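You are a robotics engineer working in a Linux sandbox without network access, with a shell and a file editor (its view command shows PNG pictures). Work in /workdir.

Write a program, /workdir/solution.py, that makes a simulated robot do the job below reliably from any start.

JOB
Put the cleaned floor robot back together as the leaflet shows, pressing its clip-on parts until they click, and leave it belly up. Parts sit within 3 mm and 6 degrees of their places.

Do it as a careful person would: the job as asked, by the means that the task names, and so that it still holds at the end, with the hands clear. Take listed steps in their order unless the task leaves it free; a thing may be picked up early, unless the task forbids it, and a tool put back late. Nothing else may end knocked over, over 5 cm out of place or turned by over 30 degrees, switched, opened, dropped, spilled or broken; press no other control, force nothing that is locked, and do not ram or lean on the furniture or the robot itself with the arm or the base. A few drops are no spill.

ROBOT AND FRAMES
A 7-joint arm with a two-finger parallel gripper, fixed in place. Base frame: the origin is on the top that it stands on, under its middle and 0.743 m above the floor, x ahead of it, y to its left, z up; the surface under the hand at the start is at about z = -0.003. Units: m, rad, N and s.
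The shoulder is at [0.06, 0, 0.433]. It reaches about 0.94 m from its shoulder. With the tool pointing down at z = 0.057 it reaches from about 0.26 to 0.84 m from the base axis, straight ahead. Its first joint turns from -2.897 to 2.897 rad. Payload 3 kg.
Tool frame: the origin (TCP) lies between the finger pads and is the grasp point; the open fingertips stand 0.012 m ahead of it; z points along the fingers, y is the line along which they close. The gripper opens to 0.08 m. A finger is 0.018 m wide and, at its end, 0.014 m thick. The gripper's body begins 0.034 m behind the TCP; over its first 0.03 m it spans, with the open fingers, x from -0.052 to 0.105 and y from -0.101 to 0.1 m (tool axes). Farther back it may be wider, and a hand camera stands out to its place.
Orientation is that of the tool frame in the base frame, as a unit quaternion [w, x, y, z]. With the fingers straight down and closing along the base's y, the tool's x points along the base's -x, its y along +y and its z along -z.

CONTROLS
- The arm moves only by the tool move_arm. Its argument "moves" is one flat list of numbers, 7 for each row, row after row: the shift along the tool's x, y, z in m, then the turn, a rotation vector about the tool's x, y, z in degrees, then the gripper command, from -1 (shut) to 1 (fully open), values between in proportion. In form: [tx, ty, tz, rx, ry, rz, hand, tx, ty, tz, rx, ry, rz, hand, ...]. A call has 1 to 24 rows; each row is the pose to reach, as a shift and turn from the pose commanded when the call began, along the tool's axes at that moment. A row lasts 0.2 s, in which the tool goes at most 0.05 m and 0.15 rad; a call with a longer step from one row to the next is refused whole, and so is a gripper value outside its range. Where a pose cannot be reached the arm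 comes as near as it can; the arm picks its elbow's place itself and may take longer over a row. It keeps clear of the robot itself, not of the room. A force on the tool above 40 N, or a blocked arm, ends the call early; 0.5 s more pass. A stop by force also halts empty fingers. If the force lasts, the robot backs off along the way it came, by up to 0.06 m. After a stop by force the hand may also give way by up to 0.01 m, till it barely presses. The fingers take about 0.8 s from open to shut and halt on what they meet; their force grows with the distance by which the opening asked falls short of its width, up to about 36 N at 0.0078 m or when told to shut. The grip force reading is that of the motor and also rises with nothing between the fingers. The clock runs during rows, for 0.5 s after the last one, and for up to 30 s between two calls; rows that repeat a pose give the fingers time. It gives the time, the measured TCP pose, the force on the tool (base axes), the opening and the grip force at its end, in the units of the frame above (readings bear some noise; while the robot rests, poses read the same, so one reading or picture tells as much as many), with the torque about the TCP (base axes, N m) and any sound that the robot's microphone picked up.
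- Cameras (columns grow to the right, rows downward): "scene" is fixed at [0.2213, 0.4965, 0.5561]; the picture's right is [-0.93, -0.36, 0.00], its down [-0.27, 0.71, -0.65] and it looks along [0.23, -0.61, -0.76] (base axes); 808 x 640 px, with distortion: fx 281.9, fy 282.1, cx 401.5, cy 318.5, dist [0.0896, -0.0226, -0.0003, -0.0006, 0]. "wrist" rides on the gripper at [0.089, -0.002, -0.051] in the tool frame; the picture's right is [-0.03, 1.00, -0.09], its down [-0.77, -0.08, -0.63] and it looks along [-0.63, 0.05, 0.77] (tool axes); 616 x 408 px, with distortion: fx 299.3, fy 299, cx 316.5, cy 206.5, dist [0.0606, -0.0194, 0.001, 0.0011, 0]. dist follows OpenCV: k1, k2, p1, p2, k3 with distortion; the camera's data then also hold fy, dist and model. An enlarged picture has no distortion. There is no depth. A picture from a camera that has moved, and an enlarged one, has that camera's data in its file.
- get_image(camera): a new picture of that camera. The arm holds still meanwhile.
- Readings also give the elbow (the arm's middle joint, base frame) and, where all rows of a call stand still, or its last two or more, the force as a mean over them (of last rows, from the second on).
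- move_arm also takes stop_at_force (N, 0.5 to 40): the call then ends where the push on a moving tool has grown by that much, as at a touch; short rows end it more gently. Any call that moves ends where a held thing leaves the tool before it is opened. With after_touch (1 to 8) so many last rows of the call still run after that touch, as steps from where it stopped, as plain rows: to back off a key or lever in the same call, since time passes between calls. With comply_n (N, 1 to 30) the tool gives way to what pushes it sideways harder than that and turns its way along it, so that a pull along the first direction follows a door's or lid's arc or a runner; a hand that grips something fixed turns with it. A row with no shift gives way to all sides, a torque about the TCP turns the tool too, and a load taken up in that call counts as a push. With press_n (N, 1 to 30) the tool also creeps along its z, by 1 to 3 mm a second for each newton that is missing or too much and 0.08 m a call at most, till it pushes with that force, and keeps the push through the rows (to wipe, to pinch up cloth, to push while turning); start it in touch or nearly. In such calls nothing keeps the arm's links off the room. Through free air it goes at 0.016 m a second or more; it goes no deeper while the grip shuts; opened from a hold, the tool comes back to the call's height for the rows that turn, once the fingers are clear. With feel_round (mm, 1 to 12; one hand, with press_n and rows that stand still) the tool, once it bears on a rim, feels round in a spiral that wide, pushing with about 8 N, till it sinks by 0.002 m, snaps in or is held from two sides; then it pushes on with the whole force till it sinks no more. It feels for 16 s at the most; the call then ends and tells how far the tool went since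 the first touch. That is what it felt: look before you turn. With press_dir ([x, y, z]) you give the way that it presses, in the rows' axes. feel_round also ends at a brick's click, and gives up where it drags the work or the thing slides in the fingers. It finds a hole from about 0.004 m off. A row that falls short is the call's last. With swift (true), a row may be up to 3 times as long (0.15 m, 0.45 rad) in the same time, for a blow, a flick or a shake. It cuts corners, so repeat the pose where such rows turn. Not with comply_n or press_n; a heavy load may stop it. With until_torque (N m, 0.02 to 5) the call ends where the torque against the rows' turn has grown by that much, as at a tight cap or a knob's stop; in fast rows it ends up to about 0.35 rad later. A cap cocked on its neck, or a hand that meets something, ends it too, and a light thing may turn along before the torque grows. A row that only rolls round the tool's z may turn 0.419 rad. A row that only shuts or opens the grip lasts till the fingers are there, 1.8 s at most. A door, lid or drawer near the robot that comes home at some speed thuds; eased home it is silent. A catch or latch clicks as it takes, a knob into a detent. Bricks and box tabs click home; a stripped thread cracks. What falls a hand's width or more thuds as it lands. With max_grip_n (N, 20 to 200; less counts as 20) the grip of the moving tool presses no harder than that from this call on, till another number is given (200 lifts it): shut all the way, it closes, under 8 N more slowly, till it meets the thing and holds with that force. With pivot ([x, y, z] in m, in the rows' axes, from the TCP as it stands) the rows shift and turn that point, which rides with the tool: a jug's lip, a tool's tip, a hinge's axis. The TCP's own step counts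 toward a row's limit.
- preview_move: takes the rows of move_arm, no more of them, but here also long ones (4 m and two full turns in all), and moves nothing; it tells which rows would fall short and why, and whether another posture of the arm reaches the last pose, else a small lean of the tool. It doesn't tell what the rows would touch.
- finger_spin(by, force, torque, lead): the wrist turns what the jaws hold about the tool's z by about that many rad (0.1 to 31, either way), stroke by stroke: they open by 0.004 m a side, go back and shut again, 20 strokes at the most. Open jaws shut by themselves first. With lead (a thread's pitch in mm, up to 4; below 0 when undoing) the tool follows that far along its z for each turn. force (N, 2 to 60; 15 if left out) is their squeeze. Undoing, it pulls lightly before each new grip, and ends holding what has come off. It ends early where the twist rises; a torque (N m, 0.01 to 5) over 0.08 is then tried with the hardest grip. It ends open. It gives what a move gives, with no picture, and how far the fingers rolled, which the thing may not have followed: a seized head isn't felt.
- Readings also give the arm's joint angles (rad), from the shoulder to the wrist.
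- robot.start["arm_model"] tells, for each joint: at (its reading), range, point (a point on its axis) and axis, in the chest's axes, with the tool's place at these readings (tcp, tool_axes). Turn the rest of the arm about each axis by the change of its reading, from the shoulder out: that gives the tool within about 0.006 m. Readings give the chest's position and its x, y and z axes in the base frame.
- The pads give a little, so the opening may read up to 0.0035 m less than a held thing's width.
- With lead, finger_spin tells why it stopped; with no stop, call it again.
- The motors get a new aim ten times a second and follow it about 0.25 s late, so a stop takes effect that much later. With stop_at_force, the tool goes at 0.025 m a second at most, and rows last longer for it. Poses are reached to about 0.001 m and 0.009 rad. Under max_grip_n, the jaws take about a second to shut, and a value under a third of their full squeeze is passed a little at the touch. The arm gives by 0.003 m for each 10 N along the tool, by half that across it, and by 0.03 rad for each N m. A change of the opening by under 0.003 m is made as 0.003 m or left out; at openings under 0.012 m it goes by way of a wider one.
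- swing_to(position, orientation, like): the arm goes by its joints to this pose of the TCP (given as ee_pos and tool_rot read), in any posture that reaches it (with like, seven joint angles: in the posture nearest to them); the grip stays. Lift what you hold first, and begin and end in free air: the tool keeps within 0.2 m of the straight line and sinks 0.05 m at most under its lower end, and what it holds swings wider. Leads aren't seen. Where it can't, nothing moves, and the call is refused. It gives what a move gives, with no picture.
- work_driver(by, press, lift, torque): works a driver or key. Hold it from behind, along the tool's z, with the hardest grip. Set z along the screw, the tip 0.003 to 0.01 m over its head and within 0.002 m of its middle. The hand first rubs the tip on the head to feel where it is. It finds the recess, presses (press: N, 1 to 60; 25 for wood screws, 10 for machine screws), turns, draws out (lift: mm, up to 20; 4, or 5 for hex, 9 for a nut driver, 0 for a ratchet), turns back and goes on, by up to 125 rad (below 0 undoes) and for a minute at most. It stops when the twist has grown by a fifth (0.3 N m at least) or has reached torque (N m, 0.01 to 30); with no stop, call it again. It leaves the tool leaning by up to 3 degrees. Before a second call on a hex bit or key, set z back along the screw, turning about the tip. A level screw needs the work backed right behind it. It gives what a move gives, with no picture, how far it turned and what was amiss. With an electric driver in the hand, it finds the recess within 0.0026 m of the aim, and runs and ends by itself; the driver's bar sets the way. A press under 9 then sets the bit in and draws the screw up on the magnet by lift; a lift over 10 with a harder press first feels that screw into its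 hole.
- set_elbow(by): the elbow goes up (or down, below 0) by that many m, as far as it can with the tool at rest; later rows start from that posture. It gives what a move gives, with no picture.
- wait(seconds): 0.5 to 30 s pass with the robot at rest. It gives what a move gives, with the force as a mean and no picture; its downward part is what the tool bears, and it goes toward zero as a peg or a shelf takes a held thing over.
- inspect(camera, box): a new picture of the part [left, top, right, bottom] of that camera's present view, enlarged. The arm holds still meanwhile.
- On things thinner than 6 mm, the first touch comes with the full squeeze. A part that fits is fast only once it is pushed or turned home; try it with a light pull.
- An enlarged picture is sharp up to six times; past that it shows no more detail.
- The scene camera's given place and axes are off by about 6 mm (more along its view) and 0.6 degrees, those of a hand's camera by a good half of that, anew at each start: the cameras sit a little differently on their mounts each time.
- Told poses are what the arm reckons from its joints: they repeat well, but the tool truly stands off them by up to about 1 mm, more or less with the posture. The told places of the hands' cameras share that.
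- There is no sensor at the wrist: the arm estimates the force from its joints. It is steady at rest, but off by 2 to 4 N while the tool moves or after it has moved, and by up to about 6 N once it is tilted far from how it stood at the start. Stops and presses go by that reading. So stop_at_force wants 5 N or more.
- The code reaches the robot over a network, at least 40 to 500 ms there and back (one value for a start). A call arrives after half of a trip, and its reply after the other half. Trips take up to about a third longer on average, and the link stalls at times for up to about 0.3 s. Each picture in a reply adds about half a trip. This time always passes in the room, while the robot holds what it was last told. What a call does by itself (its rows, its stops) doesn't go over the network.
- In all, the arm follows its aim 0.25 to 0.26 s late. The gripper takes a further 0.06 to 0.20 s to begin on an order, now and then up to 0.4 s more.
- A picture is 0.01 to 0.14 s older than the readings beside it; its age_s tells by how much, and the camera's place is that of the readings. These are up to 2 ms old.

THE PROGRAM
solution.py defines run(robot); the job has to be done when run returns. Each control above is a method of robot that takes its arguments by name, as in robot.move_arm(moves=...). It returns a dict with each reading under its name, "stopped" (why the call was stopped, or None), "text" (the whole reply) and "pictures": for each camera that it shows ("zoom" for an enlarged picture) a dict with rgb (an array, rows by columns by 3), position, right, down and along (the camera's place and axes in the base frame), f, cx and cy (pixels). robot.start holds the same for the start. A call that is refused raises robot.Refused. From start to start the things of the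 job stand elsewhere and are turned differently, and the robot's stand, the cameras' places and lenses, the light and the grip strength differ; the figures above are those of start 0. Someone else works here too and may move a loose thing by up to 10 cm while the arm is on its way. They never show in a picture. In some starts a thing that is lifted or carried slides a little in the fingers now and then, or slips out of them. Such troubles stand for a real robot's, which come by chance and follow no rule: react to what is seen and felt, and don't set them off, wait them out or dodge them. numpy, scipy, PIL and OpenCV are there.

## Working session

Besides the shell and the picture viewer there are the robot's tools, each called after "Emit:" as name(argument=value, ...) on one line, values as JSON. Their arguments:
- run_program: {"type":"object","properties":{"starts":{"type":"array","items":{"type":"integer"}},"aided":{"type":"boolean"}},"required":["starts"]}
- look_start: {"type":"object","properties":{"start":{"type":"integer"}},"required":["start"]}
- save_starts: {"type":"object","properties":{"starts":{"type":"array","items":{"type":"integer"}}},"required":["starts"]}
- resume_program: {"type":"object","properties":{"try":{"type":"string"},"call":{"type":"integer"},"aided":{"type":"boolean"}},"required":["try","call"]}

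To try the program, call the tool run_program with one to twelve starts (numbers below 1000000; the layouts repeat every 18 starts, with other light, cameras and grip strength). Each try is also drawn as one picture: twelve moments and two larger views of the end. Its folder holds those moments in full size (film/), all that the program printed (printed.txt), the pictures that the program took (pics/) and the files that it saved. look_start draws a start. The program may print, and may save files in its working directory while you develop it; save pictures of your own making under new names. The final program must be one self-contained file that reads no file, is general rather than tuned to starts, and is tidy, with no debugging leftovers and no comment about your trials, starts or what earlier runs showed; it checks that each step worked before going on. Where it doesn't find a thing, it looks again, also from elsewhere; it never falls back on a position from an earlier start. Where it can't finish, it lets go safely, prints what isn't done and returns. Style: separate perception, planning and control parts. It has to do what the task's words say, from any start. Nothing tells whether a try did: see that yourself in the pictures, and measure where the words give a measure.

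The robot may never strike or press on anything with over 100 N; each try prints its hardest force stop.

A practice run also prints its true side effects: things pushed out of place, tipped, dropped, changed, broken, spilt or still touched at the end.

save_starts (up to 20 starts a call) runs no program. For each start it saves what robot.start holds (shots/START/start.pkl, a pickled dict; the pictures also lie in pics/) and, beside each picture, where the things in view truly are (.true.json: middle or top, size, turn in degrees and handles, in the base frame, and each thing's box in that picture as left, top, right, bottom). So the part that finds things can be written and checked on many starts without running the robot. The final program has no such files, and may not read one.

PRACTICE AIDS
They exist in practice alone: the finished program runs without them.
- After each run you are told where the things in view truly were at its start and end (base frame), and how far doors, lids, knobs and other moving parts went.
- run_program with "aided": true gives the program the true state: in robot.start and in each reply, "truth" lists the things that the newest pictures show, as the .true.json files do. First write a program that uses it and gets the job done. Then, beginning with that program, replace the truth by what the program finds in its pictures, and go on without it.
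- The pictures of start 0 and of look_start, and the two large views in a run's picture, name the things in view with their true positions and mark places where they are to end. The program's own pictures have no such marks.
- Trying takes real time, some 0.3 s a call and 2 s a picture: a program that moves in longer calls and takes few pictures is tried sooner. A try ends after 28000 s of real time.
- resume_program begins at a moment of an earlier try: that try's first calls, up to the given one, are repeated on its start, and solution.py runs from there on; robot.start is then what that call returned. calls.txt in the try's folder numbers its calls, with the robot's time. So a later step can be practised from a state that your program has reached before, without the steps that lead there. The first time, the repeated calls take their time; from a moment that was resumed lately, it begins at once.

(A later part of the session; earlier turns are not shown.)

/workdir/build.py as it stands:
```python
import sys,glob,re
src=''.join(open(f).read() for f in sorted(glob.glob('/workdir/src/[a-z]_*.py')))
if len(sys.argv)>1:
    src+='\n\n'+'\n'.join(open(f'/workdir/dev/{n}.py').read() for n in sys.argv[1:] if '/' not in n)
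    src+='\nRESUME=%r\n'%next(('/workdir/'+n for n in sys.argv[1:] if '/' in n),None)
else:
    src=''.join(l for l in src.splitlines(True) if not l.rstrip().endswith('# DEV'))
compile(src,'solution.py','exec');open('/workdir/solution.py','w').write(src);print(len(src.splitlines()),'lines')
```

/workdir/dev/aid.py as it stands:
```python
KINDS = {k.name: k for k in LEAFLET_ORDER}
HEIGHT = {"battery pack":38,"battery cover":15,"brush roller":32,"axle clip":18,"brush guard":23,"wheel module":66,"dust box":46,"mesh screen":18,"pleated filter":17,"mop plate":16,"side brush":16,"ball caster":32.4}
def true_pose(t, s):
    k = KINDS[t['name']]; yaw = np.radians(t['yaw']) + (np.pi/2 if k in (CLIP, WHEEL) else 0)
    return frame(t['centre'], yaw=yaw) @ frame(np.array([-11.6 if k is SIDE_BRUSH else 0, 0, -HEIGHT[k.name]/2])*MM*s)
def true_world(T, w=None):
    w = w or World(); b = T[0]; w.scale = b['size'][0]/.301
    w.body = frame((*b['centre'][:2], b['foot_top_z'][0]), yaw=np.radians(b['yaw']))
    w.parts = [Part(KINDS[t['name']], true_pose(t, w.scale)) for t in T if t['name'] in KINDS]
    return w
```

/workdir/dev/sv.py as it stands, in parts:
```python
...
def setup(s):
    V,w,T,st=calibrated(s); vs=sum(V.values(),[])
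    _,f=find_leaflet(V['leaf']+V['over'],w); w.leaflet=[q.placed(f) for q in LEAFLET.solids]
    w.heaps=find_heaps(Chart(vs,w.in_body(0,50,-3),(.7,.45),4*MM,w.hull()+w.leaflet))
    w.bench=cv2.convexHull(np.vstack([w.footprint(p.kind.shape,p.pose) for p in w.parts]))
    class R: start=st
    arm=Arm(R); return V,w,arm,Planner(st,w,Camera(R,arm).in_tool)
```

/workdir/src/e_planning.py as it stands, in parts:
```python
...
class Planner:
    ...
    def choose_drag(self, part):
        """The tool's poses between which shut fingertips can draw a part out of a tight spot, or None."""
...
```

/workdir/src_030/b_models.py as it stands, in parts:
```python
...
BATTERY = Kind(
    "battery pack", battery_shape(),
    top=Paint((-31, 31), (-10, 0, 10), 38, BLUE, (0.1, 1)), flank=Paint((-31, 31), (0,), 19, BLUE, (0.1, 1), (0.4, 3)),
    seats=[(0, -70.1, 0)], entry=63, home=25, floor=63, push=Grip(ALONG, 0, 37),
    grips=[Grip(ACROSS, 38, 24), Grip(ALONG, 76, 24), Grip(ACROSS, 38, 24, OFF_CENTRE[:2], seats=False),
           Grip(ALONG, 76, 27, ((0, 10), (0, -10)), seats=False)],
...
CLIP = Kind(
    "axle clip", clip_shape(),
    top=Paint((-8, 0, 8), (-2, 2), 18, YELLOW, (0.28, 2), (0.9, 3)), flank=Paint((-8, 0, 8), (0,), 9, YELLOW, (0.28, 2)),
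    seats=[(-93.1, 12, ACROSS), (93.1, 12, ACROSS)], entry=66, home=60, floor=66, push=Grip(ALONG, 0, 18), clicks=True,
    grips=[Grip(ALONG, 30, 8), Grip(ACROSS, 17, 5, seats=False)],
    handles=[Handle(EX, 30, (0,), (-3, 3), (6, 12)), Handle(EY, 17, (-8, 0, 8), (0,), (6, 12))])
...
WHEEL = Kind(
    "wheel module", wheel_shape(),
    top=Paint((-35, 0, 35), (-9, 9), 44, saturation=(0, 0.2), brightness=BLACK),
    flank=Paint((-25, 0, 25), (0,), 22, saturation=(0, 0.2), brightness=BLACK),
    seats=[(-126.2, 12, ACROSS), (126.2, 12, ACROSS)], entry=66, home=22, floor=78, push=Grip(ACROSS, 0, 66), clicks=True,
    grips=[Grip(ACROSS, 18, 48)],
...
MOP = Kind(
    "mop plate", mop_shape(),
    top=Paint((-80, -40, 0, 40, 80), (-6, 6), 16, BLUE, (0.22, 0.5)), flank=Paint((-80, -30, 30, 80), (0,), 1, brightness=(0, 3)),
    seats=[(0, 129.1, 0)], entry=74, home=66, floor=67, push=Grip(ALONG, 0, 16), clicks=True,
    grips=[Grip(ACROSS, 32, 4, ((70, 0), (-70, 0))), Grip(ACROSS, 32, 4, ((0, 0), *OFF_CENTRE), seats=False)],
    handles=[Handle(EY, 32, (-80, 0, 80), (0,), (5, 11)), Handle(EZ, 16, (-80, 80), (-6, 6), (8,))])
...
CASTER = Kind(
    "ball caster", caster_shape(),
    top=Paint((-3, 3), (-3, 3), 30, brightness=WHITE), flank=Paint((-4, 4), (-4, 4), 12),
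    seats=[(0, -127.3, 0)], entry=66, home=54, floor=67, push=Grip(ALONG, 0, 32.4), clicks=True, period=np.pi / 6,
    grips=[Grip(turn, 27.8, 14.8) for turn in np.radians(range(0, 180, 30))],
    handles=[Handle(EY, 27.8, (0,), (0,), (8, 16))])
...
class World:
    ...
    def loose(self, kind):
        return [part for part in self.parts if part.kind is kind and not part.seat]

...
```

```bash
cd /workdir; cat src/b_models.py
```

```text
# ======================================================================================
# Models of the kit, in mm at nominal size; one common scale is measured on the body
# ======================================================================================

class Shape:
    """Sampled edges and solids of a rigid thing. Its origin is the middle of its underside.

    A sample has a point, a tangent, the normals of the faces on either side, the radius to
    which the edge is rounded, a side (for a cylinder's outline), a contrast (1 where the
    inside of a flat outline is the brighter side, -1 the darker, 0 either) and a weight.
    """

    def __init__(self, spacing=2.0):
        self.spacing = spacing
        self.samples = np.zeros((0, 18))
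        self.solids = []

    def _add(self, points, tangent, face_a, face_b, radius=0.0, side=0, contrast=0, weight=1.0,
             owner=-1):
        rows = np.zeros((len(points), 18))
        rows[:, 0:3], rows[:, 3:6], rows[:, 6:9], rows[:, 9:12] = points * MM, tangent, face_a, face_b
        rows[:, 12:] = radius * MM, side, contrast, weight * self.spacing, owner, len(self.samples)
        self.samples = np.vstack([self.samples, rows])

    def line(self, start, end, face_a=EZ, face_b=EZ, **traits):
        start, end = np.array(start, float), np.array(end, float)
        count = int((np.linalg.norm(end - start) - 1) / self.spacing)
        if count > 0:
            along = (np.arange(count) - (count - 1) / 2)[:, None] * self.spacing
            tangent = unit(end - start)
            self._add((start + end) / 2 + along * tangent, tangent, face_a, face_b, **traits)
        return self

    def outline(self, corners, z, **traits):
        """A flat, closed polygon, given anticlockwise."""
        for a, b in zip(corners, corners[1:] + corners[:1]):
            self.line((*a, z), (*b, z), **traits)
        return self

    def rectangle(self, centre, size, **traits):
        (x, y, z), w, h = centre, size[0] / 2, size[1] / 2
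        corners = [(x - w, y - h), (x + w, y - h), (x + w, y + h), (x - w, y + h)]
        return self.outline(corners, z, **traits)

    def _spokes(self, radius, axes):
        count = max(10, int(2 * np.pi * radius / self.spacing))
        angle = (np.arange(count)[:, None] + 0.5) * 2 * np.pi / count
        return np.cos(angle) * axes[:, 0] + np.sin(angle) * axes[:, 1]

    def circle(self, centre, radius, face=EZ, **traits):
        out = self._spokes(radius, rotation(swing(EZ, face)))
        self._add(centre + out * radius, np.cross(face, out), face, face, **traits)
        return self

    def box(self, centre, size, radius=0.0, yaw=0.0, weight=1.0):
        axes = rotation(EZ * yaw).T
        core = axes * (np.array(size)[:, None] / 2 - radius)
        for k, a, b in product(range(3), (-1, 1), (-1, 1)):
            i, j = (k + 1) % 3, (k + 2) % 3
            middle = centre + a * core[i] + b * core[j]
            self.line(middle - core[k], middle + core[k], a * axes[i], b * axes[j],
                      radius=radius, weight=weight, owner=len(self.solids))
        self.solids.append(Solid(frame(np.array(centre) * MM, yaw=yaw), np.array(size) * MM / 2))
        return self

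    def cylinder(self, centre, axis, diameter, length, radius=0.0, weight=1.0, flank=1.0):
        axes = rotation(swing(EZ, axis))
        out = self._spokes(diameter / 2, axes)
        reach = axis * (length / 2 - radius)
        for end in (-1, 1):
            self._add(centre + end * reach + out * (diameter / 2 - radius), np.cross(axis, out),
                      out, end * axis, radius=radius, weight=weight, owner=len(self.solids))
            self.line(centre - reach, centre + reach, radius=diameter / 2, side=end,
                      weight=weight * flank, owner=len(self.solids))
        half = np.array([diameter, diameter, length]) * MM / 2
        self.solids.append(Solid(frame(np.array(centre) * MM, axes), half, True))
        return self

    def dome(self, centre, radius, weight=1.0):
        out = self._spokes(radius, np.eye(3))
        self._add(centre + 0 * out, np.cross(EZ, out), out, EZ, radius=radius, weight=weight,
                  owner=len(self.solids))
        self.solids.append(Solid(frame(np.array(centre) * MM), np.full(3, 0.8 * radius * MM), True))
        return self

    @cached_property
    def extent(self):
        """Points all over the shape."""
        return np.vstack([skin(self.solids, 0.005), self.samples[:, :3]])

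    @cached_property
    def core(self):
        return self.extent[:, 2].max() / 2 * EZ

    @cached_property
    def mass_centre(self):
        return np.average([solid.pose[:3, 3] for solid in self.solids], 0, [solid.half.prod() for solid in self.solids])

    def seen_from(self, eye):
        """Visible samples for an eye in this shape's frame: their indices, points and weights."""
        rows = self.samples
        points, tangent, face_a, face_b = rows[:, 0:3], rows[:, 3:6], rows[:, 6:9], rows[:, 9:12]
        radius, side, _, weight, owner = rows[:, 12:17].T
        sight = eye - points
        across = np.cross(tangent, sight)
        clear = np.linalg.norm(across, axis=1) > 1.5 * radius
        away = np.where(clear, np.linalg.norm(across, axis=1), 1.0)
        sees_a, sees_b = (sight * face_a).sum(1) > 0, (sight * face_b).sum(1) > 0
        outward = np.where(side != 0, side, np.sign((across * (face_a + face_b)).sum(1)))
        crease = sees_a & sees_b & (side == 0)
        grazing = unit(across) * (outward / np.sqrt(1 - (radius / away) ** 2))[:, None]
        points = points + radius[:, None] * np.where(crease[:, None], unit(face_a + face_b), grazing)
        weight = np.where(crease, weight / (1 + (radius / (0.5 * MM)) ** 2), weight)
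        visible = (sees_a | sees_b | (side != 0)) & (weight > 0) & clear
        for k, solid in enumerate(self.solids):
            visible &= (owner == k) | ~solid.hides(points, eye, -0.15 * MM)
        index = np.flatnonzero(visible)
        return index, points[index], weight[index]


DECK, ROLLER_AXLE, MAT = 66.0, 16.0, 8.0
BAYS = [(-126.2, 12, 32, 84, 22), (126.2, 12, 32, 84, 22), (0, -70.1, 77, 39, 25), (0, -70.1, 28, 69, 40),
        (0, 82, 111, 51, 30), (0, 12, 152, 62, 38), (0, -70.1, 95, 75, 62), (0, 12, 159, 75, 62)]
LEAFLET_LEAN, BLACK_PICTURES = rotation(EX * np.pi / 3), ((-158, 229), (25, 52), (141, 52))


def body_shape():
    shape = Shape(spacing=3.0)
    shape.rectangle((0, 82, DECK), (110.8, 50.9))
    shape.rectangle((0, 12, DECK), (159.0, 74.9))
    shape.rectangle((0, 12, DECK - 3), (152, 61.9), contrast=-1)
    shape.rectangle((0, -70.1, DECK), (94.9, 74.9))
    half = [(13.9, -104.6), (13.9, -89.5), (38.4, -89.5), (38.4, -50.7), (13.9, -50.7), (13.9, -35.7)]
    shape.outline(half + [(-x, y) for x, y in half[::-1]], DECK - 3, contrast=-1)
    shape.rectangle((98.2, 98.1, DECK + 0.2), (50.3, 32.4), contrast=1)
    shape.circle((0, -127.3, DECK), 14.4)
    for side in (-1, 1):
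        shape.rectangle((side * 126.2, 12, DECK), (31.8, 83.8))
        shape.rectangle((side * 93.1, 12, DECK), (17.8, 30.8))
        shape.rectangle((side * 34, -128.2, DECK + 0.6), (16.3, 20.3))
        shape.circle((side * 108.1, -104.2, DECK + 1.3), 13)
        for x, y in ((130.1, 76.1), (68, 64.1), (62.1, -44.1), (130.2, -62.1)):
            shape.circle((side * x, y, DECK + 0.4), 2.9, weight=0.5)
        shape.circle((side * 108.1, -104.2, DECK + 11.2), 2.9, weight=0.5)
        shape.circle((side * 60, 129.1, DECK + 8), 2.9, weight=0.5)
    return shape


def body_hull():
    """The body as an obstacle: a square with round corners, its bays and its pegs."""
    shape = Shape().box((0, 0, DECK / 2), (300, 170, DECK)).box((0, 0, DECK / 2), (170, 300, DECK))
    for x, y in product((-85, 85), repeat=2):
        shape.cylinder((x, y, DECK / 2), EZ, 130, DECK)
    bays = [block((x - length / 2, x + length / 2), (y - width / 2, y + width / 2), (floor, DECK + 8))
            for x, y, length, width, floor in BAYS]
    shape.solids = [Hollowed(shape.solids, bays)]
    for side in (-1, 1):
        shape.cylinder((side * 108.1, -104.2, DECK + 5.6), EZ, 6, 11.2)
        shape.cylinder((side * 60, 129.1, DECK + 4), EZ, 6, 8)
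    return shape


def leaflet_shape():
    """An A3 sheet that leans back on a prop. Its origin is the middle of its lower edge."""
    top, front, half = 297 * LEAFLET_LEAN[:, 1], LEAFLET_LEAN[:, 2], 210 * EX
    shape = Shape(6.0).line(-half, half, front, -EZ).line(top + half, top - half, front, EZ, weight=3)
    shape.line(half, half + top, front, EX).line(top - half, -half, front, -EX)
    shape.solids = [block((-210, 210), (0, 297), (-10, -1)).placed(frame(axes=LEAFLET_LEAN)),
                    block((-210, 210), (100, 190), (5, 130)), block((-210, 210), (150, 170), (130, 245))]
    return shape


def battery_shape():
    return Shape().box((0, 0, 19), (76, 38, 38), 2.5).rectangle((0, 0, 38), (52.5, 23.5), contrast=1)


def cover_shape():
    return Shape().box((0, 0, 1.5), (94, 74, 3), 0.7).box((0, 0, 9), (40, 12, 12), 2)


def roller_shape():
    shape = Shape().cylinder((0, 0, ROLLER_AXLE), EX, 26, 146, 1, flank=0.2)
    for end in (-1, 1):
        shape.cylinder((end * 86.25, 0, ROLLER_AXLE), EX, 7, 26.5, weight=2)
    return shape


def clip_shape():
    shape = Shape(1.0).box((0, 0, 9), (30, 17, 18), 1.2)
    for x in (-6, 0, 6):
        shape.rectangle((x, 0, 18.2), (1.4, 12), weight=0.4)
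    return shape


def guard_shape():
    shape = Shape().box((0, 0, 17.3), (14, 32, 11.4), 2).box((0, 0, 10.6), (16, 62, 2), 0.3, weight=0.5)
    for side in (-1, 1):
        shape.box((0, side * 33.5, 5.25), (158, 7, 10.5), 0.6)
        shape.box((side * 77, 0, 5.25), (4.2, 60, 10.5), 0.6)
        shape.box((side * 42, 0, 10.6), (4, 62, 2), 0.3, weight=0.5)
    return shape


def wheel_shape():
    shape = Shape().box((0, 0, 22), (82.9, 30.9, 44), 1.7)
    return shape.cylinder((0, 0, 34), EY, 63, 18, 1, weight=0.3, flank=0)


def dust_box_shape():
    shape = Shape().box((0, 0, 23), (110, 50, 46), 0.3)
    shape.solids = [block((-55, 55), (-25, 25), (0, 3))]
    for side in (-1, 1):
        shape.solids += [block((side * 52.2, side * 55), (-25, 25), (0, 46)), block((-55, 55), (side * 22.2, side * 25), (0, 46))]
    return shape.rectangle((0, 0, 46), (104.4, 44.4))


def mesh_shape():
    shape = Shape().box((0, 0, 2.4), (102, 42, 4.8), 0.8).box((0, 0, 11.5), (32, 8, 13), 1.5)
    return shape.rectangle((0, 0, 4.8), (94, 34))


def filter_shape():
    shape = Shape().box((0, 0, 11.1), (110, 50, 9.8), 1.1).box((0, 0, 3), (103, 43, 6), 0.5, weight=0.5)
    return shape.rectangle((0, 0, 16.7), (101.4, 42), contrast=1, weight=0.5)


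def mop_shape():
    return Shape().box((0, 0, 10), (189.5, 31.5, 12), 2.4).box((0, 0, 5.4), (190, 32, 10.8), weight=0.3)


def side_brush_shape():
    shape = Shape(1.0).cylinder((0, 0, 13), EZ, 24, 5.6, 1.3).cylinder((0, 0, 5.2), EZ, 24, 10.4)
    for yaw in np.radians([0, 120, 240]):
        turn = rotation(EZ * yaw)
        shape.box(turn @ (18, 0, 5.6), (16, 5, 3.6), 0.8, yaw)
        for side in (-1, 1):
            ends = [turn @ (28, -side * 0.9, 5.5), turn @ (50, -side * 3.6, 5.5)]
            shape.line(*ends[::side], weight=0.3, contrast=-1).line(*ends[::-side], -EZ, -EZ, weight=0.3, contrast=-1)
    return shape.circle((0, 0, 1), 4.2, -EZ, weight=2, contrast=-1, owner=1)


def caster_shape():
    shape = Shape(1.0).cylinder((0, 0, 12), EZ, 27.8, 24, 2)
    return shape.circle((0, 0, 32.4), 5, weight=0.5).dome((0, 0, 22.5), 11, 0.5)


@dataclass
class Paint:
    """A part's colour at the spots of a small grid: ranges of hue, saturation and brightness."""
    xs: tuple
    ys: tuple
    z: float
    hue: tuple = (0, 360)
    saturation: tuple = (0, 0.12)
    brightness: tuple = (0.65, 3)


@dataclass
class Grip:
    """Where the fingers go on a part: the direction in which they close, the width between them,
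    the height of their tips and the places (x, y) that will do.
    A grip that cannot seat the part serves to fetch it from an awkward spot."""
    closing: float
    width: float
    tip: float
    places: tuple = ((0, 0),)
    seats: bool = True


@dataclass
class Handle:
    """Where the fingers can take a part that has tumbled: the axis along which they close, the width
    between them and a grid of points to close on."""
    axis: np.ndarray
    width: float
    xs: tuple
    ys: tuple
    zs: tuple


@dataclass(eq=False)
class Kind:
    """A kind of part, coloured `top` from above and `flank` otherwise. `seats` are its places
    (x, y, turn) in the body. Its underside is at `entry` as it meets the rim of its seat and at `home`
    once it sits; gripping fingers have to stay above `floor`. `push` is where fingertips press it home.
    It `spins` if its seat does not fix its angle; `period` is the turn after which its shape is the same."""
    name: str
    shape: Shape
    top: Paint
    flank: Paint
    seats: list
    entry: float
    home: float
    floor: float
    push: Grip
    grips: list
    handles: list
    clicks: bool = False
    spins: bool = False
    period: float = np.pi


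ALONG, ACROSS = 0.0, np.pi / 2
OFF_CENTRE = ((20, 0), (-20, 0), (40, 0), (-40, 0))
BLUE, GREEN, ORANGE, YELLOW = (188, 240), (90, 160), (12, 40), (44, 68)
BLACK, GREY, WHITE = (0, 0.75), (0.8, 1.15), (1.1, 3)
BODY, BODY_HULL, LEAFLET = body_shape(), body_hull(), leaflet_shape()

BATTERY = Kind(
    "battery pack", battery_shape(),
    top=Paint((-31, 31), (-10, 0, 10), 38, BLUE, (0.1, 1)), flank=Paint((-31, 31), (0,), 19, BLUE, (0.1, 1), (0.4, 3)),
    seats=[(0, -70.1, 0)], entry=63, home=25, floor=63, push=Grip(ALONG, 0, 37),
    grips=[Grip(ACROSS, 38, 24), Grip(ALONG, 76, 24), Grip(ACROSS, 38, 24, OFF_CENTRE[:2], seats=False),
           Grip(ALONG, 76, 27, ((0, 10), (0, -10)), seats=False)],
    handles=[Handle(EX, 76, (0,), (-8, 8), (11, 27)), Handle(EY, 38, (-24, 0, 24), (0,), (11, 27)),
             Handle(EZ, 38, (-24, 0, 24), (-8, 8), (19,))])
COVER = Kind(
    "battery cover", cover_shape(),
    top=Paint((-35, 0, 35), (-24, 24), 3, GREEN, (0.04, 0.25)), flank=Paint((-20, 20), (0,), 1.5, GREEN, (0.04, 0.25), (0.4, 3)),
    seats=[(0, -70.1, 0)], entry=66, home=63, floor=66, push=Grip(ALONG, 0, 15), clicks=True,
    grips=[Grip(ACROSS, 12, 5), Grip(ALONG, 40, 5)],
    handles=[Handle(EY, 74, (-38, 0, 38), (0,), (1.5,)), Handle(EZ, 3, (-36, 36), (-26, 0, 26), (1.5,))])
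ROLLER = Kind(
    "brush roller", roller_shape(),
    top=Paint((-60, -30, 0, 30, 60), (-5, 5), 27, ORANGE, (0.4, 2)), flank=Paint((-50, 0, 50), (0,), 16, ORANGE, (0.4, 2)),
    seats=[(0, 12, 0)], entry=53.5, home=41, floor=63, push=Grip(ALONG, 0, 31),
    grips=[Grip(ACROSS, 31, 8.5), Grip(ACROSS, 31, 10, OFF_CENTRE, seats=False),
           Grip(ACROSS, 7, 11.5, ((88, 0), (-88, 0)), seats=False)],
    handles=[Handle(EY, 31, (-55, 0, 55), (0,), (16,))])
CLIP = Kind(
    "axle clip", clip_shape(),
    top=Paint((-8, 0, 8), (-2, 2), 18, YELLOW, (0.28, 2), (0.9, 3)), flank=Paint((-8, 0, 8), (0,), 9, YELLOW, (0.28, 2)),
    seats=[(-93.1, 12, ACROSS), (93.1, 12, ACROSS)], entry=66, home=60, floor=66, push=Grip(ALONG, 0, 18), clicks=True,
    grips=[Grip(ALONG, 30, 8), Grip(ACROSS, 17, 5, seats=False)],
    handles=[Handle(EX, 30, (0,), (-3, 3), (6, 12)), Handle(EY, 17, (-8, 0, 8), (0,), (6, 12))])
GUARD = Kind(
    "brush guard", guard_shape(),
    top=Paint((0,), (-9, 0, 9), 23, ORANGE, (0.3, 2)), flank=Paint((-60, -20, 20, 60), (-33.5, 33.5), 5),
    seats=[(0, 12, 0)], entry=66, home=63, floor=66, push=Grip(ACROSS, 0, 23), clicks=True,
    grips=[Grip(ALONG, 14, 13.6), Grip(ACROSS, 32, 13.6), Grip(ALONG, 4.2, 2.5, ((77, 0), (-77, 0)), seats=False),
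           Grip(ACROSS, 7, 2.5, tuple(product((-59, -24, 24, 59), (-33.5, 33.5))), seats=False)],
    handles=[Handle(EY, 74, (-65, 0, 65), (0,), (5,)), Handle(EZ, 10.5, (-60, 60), (-33.5, 33.5), (5.25,))])
WHEEL = Kind(
    "wheel module", wheel_shape(),
    top=Paint((-35, 0, 35), (-9, 9), 44, saturation=(0, 0.2), brightness=BLACK),
    flank=Paint((-25, 0, 25), (0,), 22, saturation=(0, 0.2), brightness=BLACK),
    seats=[(-126.2, 12, ACROSS), (126.2, 12, ACROSS)], entry=66, home=22, floor=78, push=Grip(ACROSS, 0, 66), clicks=True,
    grips=[Grip(ACROSS, 18, 48)],
    handles=[Handle(EY, 30.9, (-28, 0, 28), (0,), (10, 32)), Handle(EZ, 65.5, (0,), (-3, 3), (32.75,))])
DUST_BOX = Kind(
    "dust box", dust_box_shape(),
    top=Paint((-35, 0, 35), (-10, 10), 25, brightness=GREY), flank=Paint((-35, 0, 35), (0,), 23),
    seats=[(0, 82, 0)], entry=66, home=30, floor=75, push=Grip(ACROSS, 41, 46.5),
    grips=[Grip(ACROSS, 50, 30), Grip(ACROSS, 50, 30, OFF_CENTRE, seats=False),
           Grip(ALONG, 2.8, 32, ((53.6, 0), (-53.6, 0)), seats=False)],
    handles=[Handle(EY, 50, (-42, 0, 42), (0,), (10, 36)), Handle(EZ, 46, (-50, 50), (-20, 20), (23,))])
MESH = Kind(
    "mesh screen", mesh_shape(),
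    top=Paint((-10, 0, 10), (0,), 17, ORANGE, (0.2, 2)), flank=Paint((-30, 0, 30), (-19, 19), 2.4, ORANGE, (0.2, 2)),
    seats=[(0, 82, 0)], entry=76, home=50, floor=76, push=Grip(ALONG, 0, 19.5),
    grips=[Grip(ALONG, 32, 7), Grip(ACROSS, 8, 7)],
    handles=[Handle(EY, 42, (-40, 0, 40), (0,), (2.4,)), Handle(EZ, 4.8, (-42, 42), (-14, 14), (2.4,))])
FILTER = Kind(
    "pleated filter", filter_shape(),
    top=Paint((-40, 0, 40), (-12, 12), 17, brightness=WHITE), flank=Paint((-30, 0, 30), (0,), 2, brightness=BLACK),
    seats=[(0, 82, 0)], entry=76, home=70, floor=76, push=Grip(ACROSS, 43, 17.4),
    grips=[Grip(ACROSS, 50, 6), Grip(ACROSS, 50, 6, OFF_CENTRE, seats=False)],
    handles=[Handle(EY, 50, (-42, 0, 42), (0,), (11,)), Handle(EZ, 16.7, (-42, 42), (-14, 14), (8.3,))])
MOP = Kind(
    "mop plate", mop_shape(),
    top=Paint((-80, -40, 0, 40, 80), (-6, 6), 16, BLUE, (0.22, 0.5)), flank=Paint((-80, -30, 30, 80), (0,), 1, brightness=(0, 3)),
    seats=[(0, 129.1, 0)], entry=74, home=66, floor=67, push=Grip(ALONG, 0, 16), clicks=True,
    grips=[Grip(ACROSS, 32, 4, ((70, 0), (-70, 0))), Grip(ACROSS, 32, 4, ((0, 0), *OFF_CENTRE), seats=False)],
    handles=[Handle(EY, 32, (-80, 0, 80), (0,), (5, 11)), Handle(EZ, 16, (-80, 80), (-6, 6), (8,))])
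SIDE_BRUSH = Kind(
    "side brush", side_brush_shape(),
    top=Paint((-4, 4), (-4, 4), 16, brightness=WHITE), flank=Paint((-6, 6), (-6, 6), 1),
    seats=[(-108.1, -104.2, 0), (108.1, -104.2, 0)], entry=77.2, home=67.3, floor=67.3, push=Grip(ALONG, 0, 16),
    clicks=True, spins=True, period=2 * np.pi / 3,
    grips=[Grip(np.radians(turn), 24, 8.8, seats=turn % 60 == 30) for turn in range(30, 210, 20)],
    handles=[Handle(rotation(EZ * turn) @ EY, width, (out * np.cos(turn),), (out * np.sin(turn),), heights)
             for turn in np.radians([0, 120, 240]) for width, out, heights in ((24, 0, (4, 8, 12)), (5, 23, (5.6,)))])
CASTER = Kind(
    "ball caster", caster_shape(),
    top=Paint((-3, 3), (-3, 3), 30, brightness=WHITE), flank=Paint((-4, 4), (-4, 4), 12),
    seats=[(0, -127.3, 0)], entry=66, home=54, floor=67, push=Grip(ALONG, 0, 32.4), clicks=True, period=np.pi / 6,
    grips=[Grip(turn, 27.8, 14.8) for turn in np.radians(range(0, 180, 30))],
    handles=[Handle(EY, 27.8, (0,), (0,), (8, 16))])

LEAFLET_ORDER = [BATTERY, COVER, ROLLER, CLIP, GUARD, WHEEL, DUST_BOX, MESH, FILTER, MOP, SIDE_BRUSH, CASTER]


@dataclass(eq=False)
class Part:
    """A part, with the seat that it is home in, if any, and the grasps that have failed on it."""
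    kind: Kind
    pose: np.ndarray
    seat: tuple = None
    mishaps: list = field(default_factory=list)


class World:
    """What is known of the bench. Parts of the kinds in `tumbled` may lie anywhere and any way up."""
    STAND = [block((-210, 152), (-128, 218), (82, 102)),
             Solid(frame((0, 0, 0.04)), np.array([0.122, 0.122, 0.05]), True),
             Solid(frame((0.06, 0, 0.32)), np.array([0.085, 0.085, 0.22]), True),
             Solid(frame((-0.155, 0.175, 0.6)), np.array([0.04, 0.04, 0.5]), True)]

    def __init__(self):
        self.body, self.scale = np.eye(4), 1.0
        self.parts, self.leaflet, self.heaps = [], [], []
        self.bench, self.tumbled = None, set()

    def in_body(self, x, y, z, yaw=0.0):
        return self.body @ frame(np.array([x, y, z]) * MM * self.scale, yaw=yaw)

    def in_seat(self, seat, height):
        return self.in_body(*seat[:2], height, seat[2])

    def height_of(self, pose):
        """How high a pose is in the body, in the models' mm."""
        return (inverse(self.body) @ pose)[2, 3] / self.scale / MM

    def over_body(self, pose):
        return self.hull()[0].distance_from(np.r_[pose[:2, 3], self.body[2, 3] + 0.01]) < 0

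    def ground_under(self, pose):
        """The height of the mat or the deck beneath a pose."""
        return self.body[2, 3] + DECK * MM * self.scale * self.over_body(pose)

    def core_of(self, kind, pose):
        return transform(pose, kind.shape.core * self.scale)

    def foot_of(self, kind, pose):
        """The height of what a part at this pose lies on."""
        return pose[2, 3] if tilt_of(pose) < 0.25 else transform(pose, kind.shape.extent * self.scale)[:, 2].min()

    def has_room(self, kind, pose, *without):
        """Whether nothing known lies where a part of this kind would."""
        spine = transform(pose, np.outer((-0.6, 0, 0.6), kind.shape.solids[0].half[0] * EX) + 0.009 * EZ)
        twins = [self.core_of(kind, part.pose) for part in self.parts if part.kind is kind and part not in without]
        return (clearance(spine, self.around(*without)) > (-0.004 if kind in self.tumbled else 0.005)
                and all(np.linalg.norm(twin - self.core_of(kind, pose)) > 0.014 for twin in twins))

    def move_body(self, pose):
        for part in self.parts:
            if part.seat:
                part.pose = pose @ inverse(self.body) @ part.pose
        self.body = pose

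    def loose(self, kind):
        return [part for part in self.parts if part.kind is kind and not part.seat]

    def free_seats(self, kind):
        taken = [part.seat[:2] for part in self.parts if part.kind is kind and part.seat]
        return [seat for seat in kind.seats if seat[:2] not in taken]

    def seat_under(self, kind, pose):
        """The free seat, if any, that a part at this pose has entered."""
        for x, y, yaw in self.free_seats(kind):
            offset = inverse(self.in_body(x, y, kind.entry, yaw)) @ pose
            askew = wrap(yaw_of(offset), 2 * np.pi if kind is ROLLER else kind.period)
            if np.hypot(*offset[:2, 3]) < 0.004 and offset[2, 3] < 0 and tilt_of(offset) < 0.12:
                if abs(askew) < 0.07 or kind is CASTER:
                    return x, y, yaw + yaw_of(offset) - askew
        return None

    def lacks(self, kind):
        return len(self.loose(kind)) < len(self.free_seats(kind))

    def solids_of(self, shape, pose):
        return [solid.placed(pose, self.scale) for solid in shape.solids]

    def corners_of(self, shape, pose):
        return np.vstack([solid.corners() for solid in self.solids_of(shape, pose)])

    def footprint(self, shape, pose):
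        return cv2.convexHull(self.corners_of(shape, pose)[:, :2].astype(np.float32))

    def tall(self):
        return self.STAND + self.leaflet

    def kit(self, *without):
        """The solids of the parts."""
        return [solid for part in self.parts if part not in without
                for solid in self.solids_of(part.kind.shape, part.pose)]

    def hull(self):
        return self.solids_of(BODY_HULL, self.body)

    def around(self, *parts):
        """The solids of all rigid things but these parts."""
        return self.tall() + self.hull() + self.kit(*parts)
```

```bash
cd /workdir; cat dev/sv.py; cat > dev/d1.py <<'EOF'
exec(open('dev/sv.py').read())
import time
for s in map(int,sys.argv[1:]):
    V,w,arm,P=setup(s)
    for k in (CLIP,BATTERY,MOP,WHEEL,CASTER):
        t=time.time(); d=P.choose_drag(w.loose(k)[0]); print(s,k.name,d and (np.degrees(np.arccos(-d[0][2,2])).round(), (d[1][:3,3]-d[0][:3,3]).round(3)),'%.1fs'%(time.time()-t),flush=True)
EOF
python3 dev/d1.py 18; python3 build.py aid devlog dragtest
```

```text
import pickle,glob,sys
sys.path.insert(0,'/workdir/dev')
exec(open('/workdir/dev/meas.py').read()); exec(open('/workdir/dev/aid.py').read())
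def survey(s):
    out,start=pickle.load(open(glob.glob(f'/workdir/runs/01[89]_start{s}/survey.pkl')[0],'rb'))
    T=list(start['truth'])
    for o in out:
        for t in o[3]:
            if 'centre' in t and not any(t['name']==u['name'] and 'centre' in u and np.linalg.norm(np.subtract(t['centre'],u['centre']))<.03 for u in T): T.append(t)
    V={}
    for tag,pic,pose,_ in out:
        V.setdefault(tag,[]).append(View(pic,np.eye(4),[Solid(pose@s.pose,s.half+4*MM) for s in fingers(.08)+PALM[:2]]))
    return V,true_world(T),T,start
def calibrated(s):
    V,w,T,st=survey(s); vs=sum(V.values(),[]); m=np.eye(4)
    for v in vs: v.mount=m
    f=fit_shape(BODY,vs,w.body,w.scale,(.001,.001,.001,.002,.002,.02),(12,8,5,3,2),calibrate=True)
    return V,w,T,st
def setup(s):
    V,w,T,st=calibrated(s); vs=sum(V.values(),[])
    _,f=find_leaflet(V['leaf']+V['over'],w); w.leaflet=[q.placed(f) for q in LEAFLET.solids]
    w.heaps=find_heaps(Chart(vs,w.in_body(0,50,-3),(.7,.45),4*MM,w.hull()+w.leaflet))
    w.bench=cv2.convexHull(np.vstack([w.footprint(p.kind.shape,p.pose) for p in w.parts]))
    class R: start=st
    arm=Arm(R); return V,w,arm,Planner(st,w,Camera(R,arm).in_tool)
18 axle clip (np.float64(0.0), array([0.03, 0.04, 0.  ])) 2.8s
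18 battery pack (np.float64(0.0), array([0.03, 0.04, 0.  ])) 1.8s
18 mop plate (np.float64(0.0), array([0.05, 0.  , 0.  ])) 1.9s
18 wheel module (np.float64(0.0), array([0.05, 0.  , 0.  ])) 1.9s
18 ball caster (np.float64(0.0), array([ 0.01, -0.05,  0.  ])) 2.9s
2403 lines
```

Emit:
run_program(starts=[0,5,14], aided=true)

```text
start 0: the program ran to its end; ended at 569 s after 221 calls; force stops 2, the hardest at 53 N; side effects: none; picture: runs/032_start0/film.png
truly, at the start (base frame, m): floor robot body middle [0.36, -0.066, 0.042], turned -104.0 degrees; battery pack middle [0.142, -0.341, 0.023], turned -88.0 degrees; brush roller middle [0.436, 0.285, 0.02], turned -101.0 degrees; dust box middle [0.251, 0.36, 0.027], turned 92.0 degrees; mesh screen middle [0.369, -0.314, 0.013], turned 74.0 degrees; pleated filter middle [0.273, -0.498, 0.013], turned 73.0 degrees; battery cover middle [0.119, -0.445, 0.012], turned 148.0 degrees; brush guard middle [0.531, 0.272, 0.015], turned -80.0 degrees; axle clip middle [0.322, 0.283, 0.013], turned 91.0 degrees; wheel module middle [0.356, 0.151, 0.036], turned -128.0 degrees; side brush middle [0.279, 0.201, 0.012], turned 47.0 degrees; axle clip middle [0.331, 0.388, 0.013], turned 87.0 degrees; wheel module middle [0.297, -0.247, 0.036], turned -133.0 degrees; side brush middle [0.282, -0.337, 0.012], turned -7.0 degrees; ball caster middle [0.358, 0.248, 0.02], turned 102.0 degrees; mop plate middle [0.435, -0.384, 0.012], turned -93.0 degrees
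truly, at the end (base frame, m): floor robot body middle [0.36, -0.066, 0.042], turned -104.0 degrees; battery pack middle [0.165, -0.301, 0.023], turned -88.0 degrees; brush roller middle [0.436, 0.285, 0.02], turned -101.0 degrees; dust box middle [0.248, 0.362, 0.027], turned 85.0 degrees; mesh screen middle [0.372, -0.33, 0.013], turned 74.0 degrees; pleated filter middle [0.297, -0.54, 0.009], turned 73.0 degrees; battery cover middle [0.097, -0.482, 0.01], turned 153.0 degrees; brush guard middle [0.55, 0.306, 0.015], turned -80.0 degrees; axle clip middle [0.325, 0.287, 0.013], turned 89.0 degrees; wheel module middle [0.358, 0.156, 0.036], turned -136.0 degrees; side brush middle [0.279, 0.201, 0.012], turned 47.0 degrees; axle clip middle [0.331, 0.388, 0.013], turned 87.0 degrees; wheel module middle [0.297, -0.247, 0.036], turned -133.0 degrees; side brush middle [0.274, -0.349, 0.012], turned -7.0 degrees; ball caster middle [0.36, 0.219, 0.018], turned -168.0 degrees; mop plate middle [0.467, -0.394, 0.01], turned -100.0 degrees
Stopped: enough.
Not fitted: battery pack, battery cover, brush roller, axle clip, brush guard, wheel module, dust box, mesh screen, pleated filter, mop plate, side brush, ball caster

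start 5: the program ran to its end; ended at 572 s after 211 calls; force stops 2, the hardest at 40 N; side effects: none; picture: runs/032_start5/film.png
truly, at the start (base frame, m): floor robot body middle [0.369, 0.126, 0.039], turned -79.0 degrees; battery pack middle [0.475, -0.33, 0.017], turned 93.0 degrees; brush roller middle [0.352, 0.453, 0.017], turned -84.0 degrees; dust box middle [0.189, 0.501, 0.024], turned 70.0 degrees; mesh screen middle [0.453, -0.082, 0.011], turned 90.0 degrees; pleated filter middle [0.34, -0.334, 0.008], turned -7.0 degrees; battery cover middle [0.281, -0.249, 0.009], turned 99.0 degrees; brush guard middle [0.485, 0.522, 0.013], turned -143.0 degrees; axle clip middle [0.246, 0.441, 0.011], turned 24.0 degrees; wheel module middle [0.312, 0.326, 0.034], turned 70.0 degrees; side brush middle [0.195, 0.359, 0.01], turned 36.0 degrees; axle clip middle [0.055, 0.355, 0.003], turned 8.0 degrees; wheel module middle [0.352, -0.069, 0.034], turned 103.0 degrees; side brush middle [0.358, -0.143, 0.01], turned 120.0 degrees; ball caster middle [0.256, 0.599, 0.01], turned 80.0 degrees; mop plate middle [0.532, -0.157, 0.01], turned 95.0 degrees
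truly, at the end (base frame, m): floor robot body middle [0.369, 0.126, 0.039], turned -79.0 degrees; battery pack middle [0.471, -0.361, 0.013], turned 95.0 degrees; brush roller middle [0.354, 0.454, 0.017], turned -84.0 degrees; dust box middle [0.147, 0.486, 0.024], turned 68.0 degrees; pleated filter middle [0.339, -0.354, 0.002], turned -2.0 degrees; battery cover middle [0.245, -0.219, 0.009], turned 98.0 degrees; brush guard middle [0.516, 0.547, 0.011], turned -140.0 degrees; axle clip middle [0.274, 0.422, 0.011], turned 23.0 degrees; wheel module middle [0.327, 0.353, 0.017], turned -130.0 degrees; side brush middle [0.187, 0.346, 0.01], turned 37.0 degrees; axle clip middle [0.055, 0.355, 0.003], turned 8.0 degrees; wheel module middle [0.352, -0.069, 0.034], turned 103.0 degrees; side brush middle [0.358, -0.143, 0.01], turned 120.0 degrees; ball caster middle [0.247, 0.645, 0.01], turned 80.0 degrees; service mat middle [0.354, 0.126, 0.001], turned -84.0 degrees; leaflet middle [0.657, 0.222, 0.127], turned -85.0 degrees
Stopped: enough.
Not fitted: battery pack, battery cover, brush roller, axle clip, brush guard, wheel module, dust box, mesh screen, pleated filter, mop plate, side brush, ball caster

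start 14: the program ran to its end; ended at 610 s after 211 calls; force stops 3, the hardest at 40 N; side effects: none; picture: runs/032_start14/film.png
truly, at the start (base frame, m): floor robot body middle [0.461, 0.012, 0.04], turned -135.0 degrees; battery pack middle [0.213, -0.072, 0.021], turned 58.0 degrees; brush roller middle [0.757, 0.338, 0.018], turned 128.0 degrees; dust box middle [0.619, 0.383, 0.025], turned 50.0 degrees; mesh screen middle [0.366, -0.203, 0.012], turned 53.0 degrees; pleated filter middle [0.2, -0.329, 0.011], turned -161.0 degrees; battery cover middle [0.07, -0.212, 0.01], turned -126.0 degrees; brush guard middle [0.851, 0.18, 0.014], turned -167.0 degrees; axle clip middle [0.705, 0.458, 0.004], turned 71.0 degrees; wheel module middle [0.596, 0.177, 0.035], turned -94.0 degrees; side brush middle [0.53, 0.296, 0.011], turned 26.0 degrees; axle clip middle [0.682, 0.315, 0.012], turned -63.0 degrees; wheel module middle [0.32, -0.117, 0.035], turned 65.0 degrees; side brush middle [0.285, -0.177, 0.011], turned 20.0 degrees; ball caster middle [0.641, 0.287, 0.019], turned -102.0 degrees; mop plate middle [0.332, -0.355, 0.011], turned -137.0 degrees
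truly, at the end (base frame, m): floor robot body middle [0.461, 0.012, 0.04], turned -135.0 degrees; battery pack middle [0.213, -0.072, 0.021], turned 58.0 degrees; brush roller middle [0.758, 0.339, 0.019], turned 130.0 degrees; dust box middle [0.571, 0.403, 0.023], turned 48.0 degrees; mesh screen middle [0.359, -0.216, 0.012], turned 53.0 degrees; pleated filter middle [0.166, -0.359, 0.008], turned -162.0 degrees; battery cover middle [0.057, -0.222, 0.008], turned -135.0 degrees; brush guard middle [0.892, 0.153, 0.011], turned -166.0 degrees; axle clip middle [0.705, 0.458, 0.004], turned 71.0 degrees; wheel module middle [0.595, 0.177, 0.035], turned -93.0 degrees; side brush middle [0.504, 0.298, 0.011], turned 26.0 degrees; axle clip middle [0.692, 0.307, 0.012], turned -63.0 degrees; wheel module middle [0.32, -0.117, 0.035], turned 65.0 degrees; side brush middle [0.285, -0.177, 0.011], turned 20.0 degrees; ball caster middle [0.613, 0.281, 0.016], turned -70.0 degrees; mop plate middle [0.38, -0.342, 0.009], turned -134.0 degrees
Stopped: enough.
Not fitted: battery pack, battery cover, brush roller, axle clip, brush guard, wheel module, dust box, mesh screen, pleated filter, mop plate, side brush, ball caster
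```

```bash
cd /workdir; for s in 0 14; do echo == $s; ./lg 032_start$s 'plan|drag|skip|  >|GAVE|Error' 170 | tail -58; done
```

```text
== 0
90 153: plan axle clip 0 
94 169:   > stopped in row 5: touch 
95 171:   > stopped in row 5: the force on the tool passed its limit at 53 N (the readings are from after the stop) 
102 187: plan battery pack 0 
106 202:   > stopped in row 5: touch 
113 219: plan mop plate 0 
117 237:   > stopped in row 5: touch 
124 254: plan pleated filter 0 
128 270:   > stopped in row 5: touch 
135 288: plan battery cover 0 
139 303:   > stopped in row 5: touch 
146 321: plan side brush 0 
150 339:   > stopped in row 5: touch 
151 342:   > stopped in row 10: the force on the tool passed its limit at 41 N (the readings are from after the stop) 
158 361: plan dust box 0 
162 377:   > stopped in row 5: touch 
170 398: plan mesh screen 0 
174 418:   > stopped in row 6: touch 
182 439: plan brush guard 0 
186 462:   > stopped in row 4: touch 
193 486: plan ball caster 0 
197 502:   > stopped in row 4: touch 
212 546: plan wheel module 0 
216 561:   > stopped in row 4: touch 
221 569: GAVE UP enough 
== 14
88 207: plan axle clip 0 
92 223:   > stopped in row 6: touch 
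93 225:   > stopped in row 7: the force on the tool passed its limit at 40 N (the readings are from after the stop) 
100 241: plan battery pack None 
102 253: plan mop plate 0 
106 271:   > stopped in row 5: touch 
113 289: plan pleated filter 0 
117 306:   > stopped in row 4: touch 
124 327: plan battery cover 0 
128 347:   > stopped in row 4: touch 
129 348:   > stopped in row 5: the force on the tool passed its limit at 40 N (the readings are from after the stop) 
136 370: plan side brush 0 
140 387:   > stopped in row 5: touch 
147 405: plan dust box 0 
151 421:   > stopped in row 5: touch 
159 439: plan mesh screen 0 
163 456:   > stopped in row 5: touch 
164 460:   > stopped in row 13: the force on the tool passed its limit at 40 N (the readings are from after the stop) 
172 479: plan brush guard 30 
176 504:   > stopped in row 7: touch 
183 535: plan ball caster 0 
187 549:   > stopped in row 5: touch 
202 588: plan wheel module 0 
206 602:   > stopped in row 4: touch 
211 610: GAVE UP enough 
```

```bash
cd /workdir; sed -i "s/grep -v '> \*\$'/grep -v ':   > *\$'/" lg; cat lg | tail -1 | tail -c 90; for s in 0 14 5; do echo == $s; ./lg 032_start$s 'drag|limit' 150 | tail -58; done
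```

```text
; s/\b0\.0\b/0/g' $d/log.txt | grep -v ':   > *$' | grep -E "${2:-.}" | cut -c1-${3:-220}
== 0
94 169: drags [-1.1 0 -0.1] <0.2 -0.5 0|0.1 0.2 0> 
95 171:   > stopped in row 5: the force on the tool passed its limit at 53 N (the readings are from after the stop) 
95 171: dragged axle clip [0.025 0.0433 0] [-0.1 -0.3 1.1] <19.7 -34.6 -0.6|0.2 0.1 0.1> 
106 202: drags [0.2 -1.2 1] <-0.2 -0.2 -0.5|-0.1 0 -0.1> 
107 206: dragged battery pack [0.025 0.0433 0] [-2.3 -4 6.3] <0.3 -1.6 -0.5|0.1 0 0> 
117 237: drags [0.5 -0.5 1.2] <-0.6 0 -0.1|-0.2 -0.1 0> 
118 240: dragged mop plate [0.047 -0.0171 0] [-2.3 -0.9 1.4] <0.1 0.4 4.6|-0.1 0 0> 
128 270: drags [-0.4 -0.6 -0.4] <-0.6 -0.2 -0.8|-0.2 0 0> 
129 273: dragged pleated filter [0.025 -0.0433 0] [-1.6 1.6 8.5] <0.4 0.4 1.4|-0.3 -0.1 -0.1> 
139 303: drags [-0.5 -1.6 0.9] <-0.3 -0.1 -0.3|-0.1 -0.1 0.1> 
140 306: dragged battery cover [-0.025 -0.0433 0] [0.3 1 5.5] <0.4 0.1 0.8|-0.3 0 0.1> 
150 339: drags [0.1 -1.4 -0.4] <-0.1 -0.5 -0.5|0.1 -0.1 -0.1> 
151 342:   > stopped in row 10: the force on the tool passed its limit at 41 N (the readings are from after the stop) 
151 342: dragged side brush [-0.025 -0.0433 0] [-0.2 -1.2 1.6] <-13.7 12.4 -0.2|-0.1 -0.2 0.1> 
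162 377: drags [0.5 -1.5 0.6] <0.2 0.1 -0.2|0.1 -0.1 -0.1> 
163 380: dragged dust box [-0.047 0.0171 0] [0 0.5 -0.4] <-0.4 0.1 18.0|0.1 -0.1 -0.1> 
174 418: drags [-0.6 -1.5 0.7] <-0.2 -0.2 -0.1|-0.1 0.1 0> 
175 421: dragged mesh screen [0.00868 -0.0492 0] [-1.7 -1.3 -1] <0 0.1 4.2|-0.1 0.1 0> 
186 462: drags [-0.2 -0.7 1] <-0.1 0.4 -0.4|0.2 0.1 -0.1> 
187 465: dragged brush guard [0.025 0.0433 0] [-0.5 -0.9 8] <-1.0 0.7 -0.2|0.3 0 -0.1> 
197 502: drags [0.3 -1.1 0.5] <-0.1 0.1 -1.2|-0.1 0 -0.1> 
198 505: dragged ball caster [0.00868 -0.0492 0] [0.2 -1.3 0.3] <0.1 -0.8 3.2|-0.2 0 -0.2> 
216 561: drags [0.8 -1.1 1.4] <-0.6 0.4 -1.2|0 -0.1 0> 
217 564: dragged wheel module [0.05 0 0] [0.6 0.6 8.7] <-0.4 0.9 -13.8|0 -0.1 -0.1> 
== 14
92 223: drags [-0.3 0.5 4.4] <-0.3 -0.1 1.5|0.1 -0.1 -0.1> 
93 225:   > stopped in row 7: the force on the tool passed its limit at 40 N (the readings are from after the stop) 
93 225: dragged axle clip [0.0383 -0.0321 0] [0.2 1.3 2.3] <23.4 20.1 1.5|0.1 0 0> 
106 271: drags [1.3 0.3 2.2] <0.2 -0.5 0|0 0 0> 
107 274: dragged mop plate [0.047 0.0171 0] [-6.7 -2.2 7.9] <1.4 -0.2 0.1|-0.1 0.1 0> 
117 306: drags [0.1 0.5 2.6] <-0.1 0.4 -0.8|0 -0.1 0> 
118 309: dragged pleated filter [-0.0383 -0.0321 0] [3.8 2.7 7.1] <0.3 -0.3 2.2|0 -0.3 0> 
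128 347: drags [1 0.5 3.7] <0.2 0.2 -0.5|0.1 0.1 -0.2> 
129 348:   > stopped in row 5: the force on the tool passed its limit at 40 N (the readings are from after the stop) 
129 348: dragged battery cover [-0.025 -0.0433 0] [0.8 1.1 2.7] <-35.5 -10.2 -1.0|0.1 -0.2 -0.1> 
140 387: drags [0.6 -0.7 3.4] <0 0.4 0.2|0.2 0.1 0.1> 
141 391: dragged side brush [-0.05 0 0] [0.5 -0.4 1.5] <-0.2 -0.2 2.5|0.3 -0.1 0.1> 
151 421: drags [-0.1 1.1 3] <-0.7 -0.1 -0.3|0.1 0.2 -0.1> 
152 424: dragged dust box [-0.047 0.0171 0] [5.4 -2.9 9.9] <-3.5 0 -0.9|-0.1 -0.3 0> 
163 456: drags [-0.5 0.7 2.3] <0 -0.3 0.4|-0.1 -0.1 -0.1> 
164 460:   > stopped in row 13: the force on the tool passed its limit at 40 N (the readings are from after the stop) 
164 460: dragged mesh screen [-0.025 -0.0433 0] [0 1.1 4.9] <-7.8 0.5 0.2|-0.2 -0.3 0> 
176 504: drags [1.3 -0.3 1.3] <2.4 0 2.1|0.1 -0.1 -0.3> 
177 508: dragged brush guard [0.0383 -0.0321 0] [-4.2 2.5 8.7] <3.4 1.7 5.1|-0.2 -0.4 -0.3> 
187 549: drags [0 1.7 1] <-0.6 0 -0.9|0 0.1 0> 
188 552: dragged ball caster [-0.047 -0.0171 0] [1.6 1 2.9] <0.6 0 2.3|0 0 0> 
206 602: drags [-0.7 0.5 2.3] <-0.1 0.1 -1.2|0 0 0.1> 
207 605: dragged wheel module [0.047 0.0171 0] [-1.4 -1.2 10.9] <-0.9 0.3 -17.5|0.2 0 0.1> 
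== 5
81 175: drags [-1.9 -0.1 2.2] <0 0.3 1.4|0.1 0.1 0> 
82 178: dragged axle clip [0.0383 -0.0321 0] [-3.8 3.6 4.9] <0.1 -0.1 2.0|0.1 -0.1 0> 
93 209: drags [-1 0.7 3.6] <-0.3 -0.1 -0.3|-0.3 0 -0.2> 
94 212: dragged battery pack [-0.00868 -0.0492 0] [0.6 4.9 5.6] <-0.9 0.2 9.1|-0.1 -0.1 -0.3> 
104 242: drags [-1.9 3 9.3] <0 0.1 1.2|0.1 0 0.2> 
105 244:   > stopped in row 7: the force on the tool passed its limit at 40 N (the readings are from after the stop) 
105 244: dragged mop plate [0.05 0 0] [-1 2.2 4.1] <30.7 0.2 1.2|0.1 0.2 0.1> 
115 275: drags [0 2.2 2.8] <-0.2 0.5 3.8|0.2 0 0> 
116 279: dragged pleated filter [-0.00868 -0.0492 0] [2.7 4.7 8.7] <-1.0 0.6 11.5|0 0 0> 
126 307: drags [0.2 2.4 0.7] <0 -0.1 1.0|0.2 0 0> 
127 310: dragged battery cover [-0.0383 0.0321 0] [1.5 0.7 9] <-0.5 0.2 1.1|0.2 0 0> 
138 346: drags [0 1.6 2.5] <-0.1 -0.1 1.2|0 0 0.2> 
139 348:   > stopped in row 8: the force on the tool passed its limit at 40 N (the readings are from after the stop) 
139 348: dragged side brush [-0.025 -0.0433 0] [0.8 0.4 5.5] <19.3 18.7 1.1|-0.1 0.1 0> 
149 381: drags [1.4 0.9 3.5] <0.2 -0.1 0.7|-0.3 0 0> 
150 384: dragged dust box [-0.047 -0.0171 0] [3.9 0.6 8.9] <-1.6 0.9 0.7|-0.3 -0.1 0> 
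161 419: drags [-0.5 1.4 1.1] <0 -0.2 1.7|-0.1 0.1 -0.1> 
162 422: dragged mesh screen [0.00868 -0.0492 0] [0.3 1.4 0.3] <-0.1 0.5 3.9|-0.2 0 0> 
175 468: drags [-0.9 1.8 2.5] <0.1 0.7 1.5|0 -0.1 -0.2> 
176 471: dragged brush guard [0.0383 0.0321 0] [-3.3 -1.8 7.7] <0.1 -0.1 3.3|0.1 0 -0.2> 
186 508: drags [1.1 0.8 3.4] <0 0.8 0.4|0.1 0 0.2> 
187 511: dragged ball caster [-0.00868 0.0492 0] [-0.6 -1.9 8.9] <-0.4 0.7 0.5|0.1 -0.1 0.2> 
197 541: drags [0.5 1.4 2.7] <0.1 0 -0.5|0.2 0 0.1> 
198 544: dragged wheel module [-0.05 0 0] [2.8 1.4 11.7] <-1.3 1.0 -16.3|-0.1 -0.3 0.1> 
```

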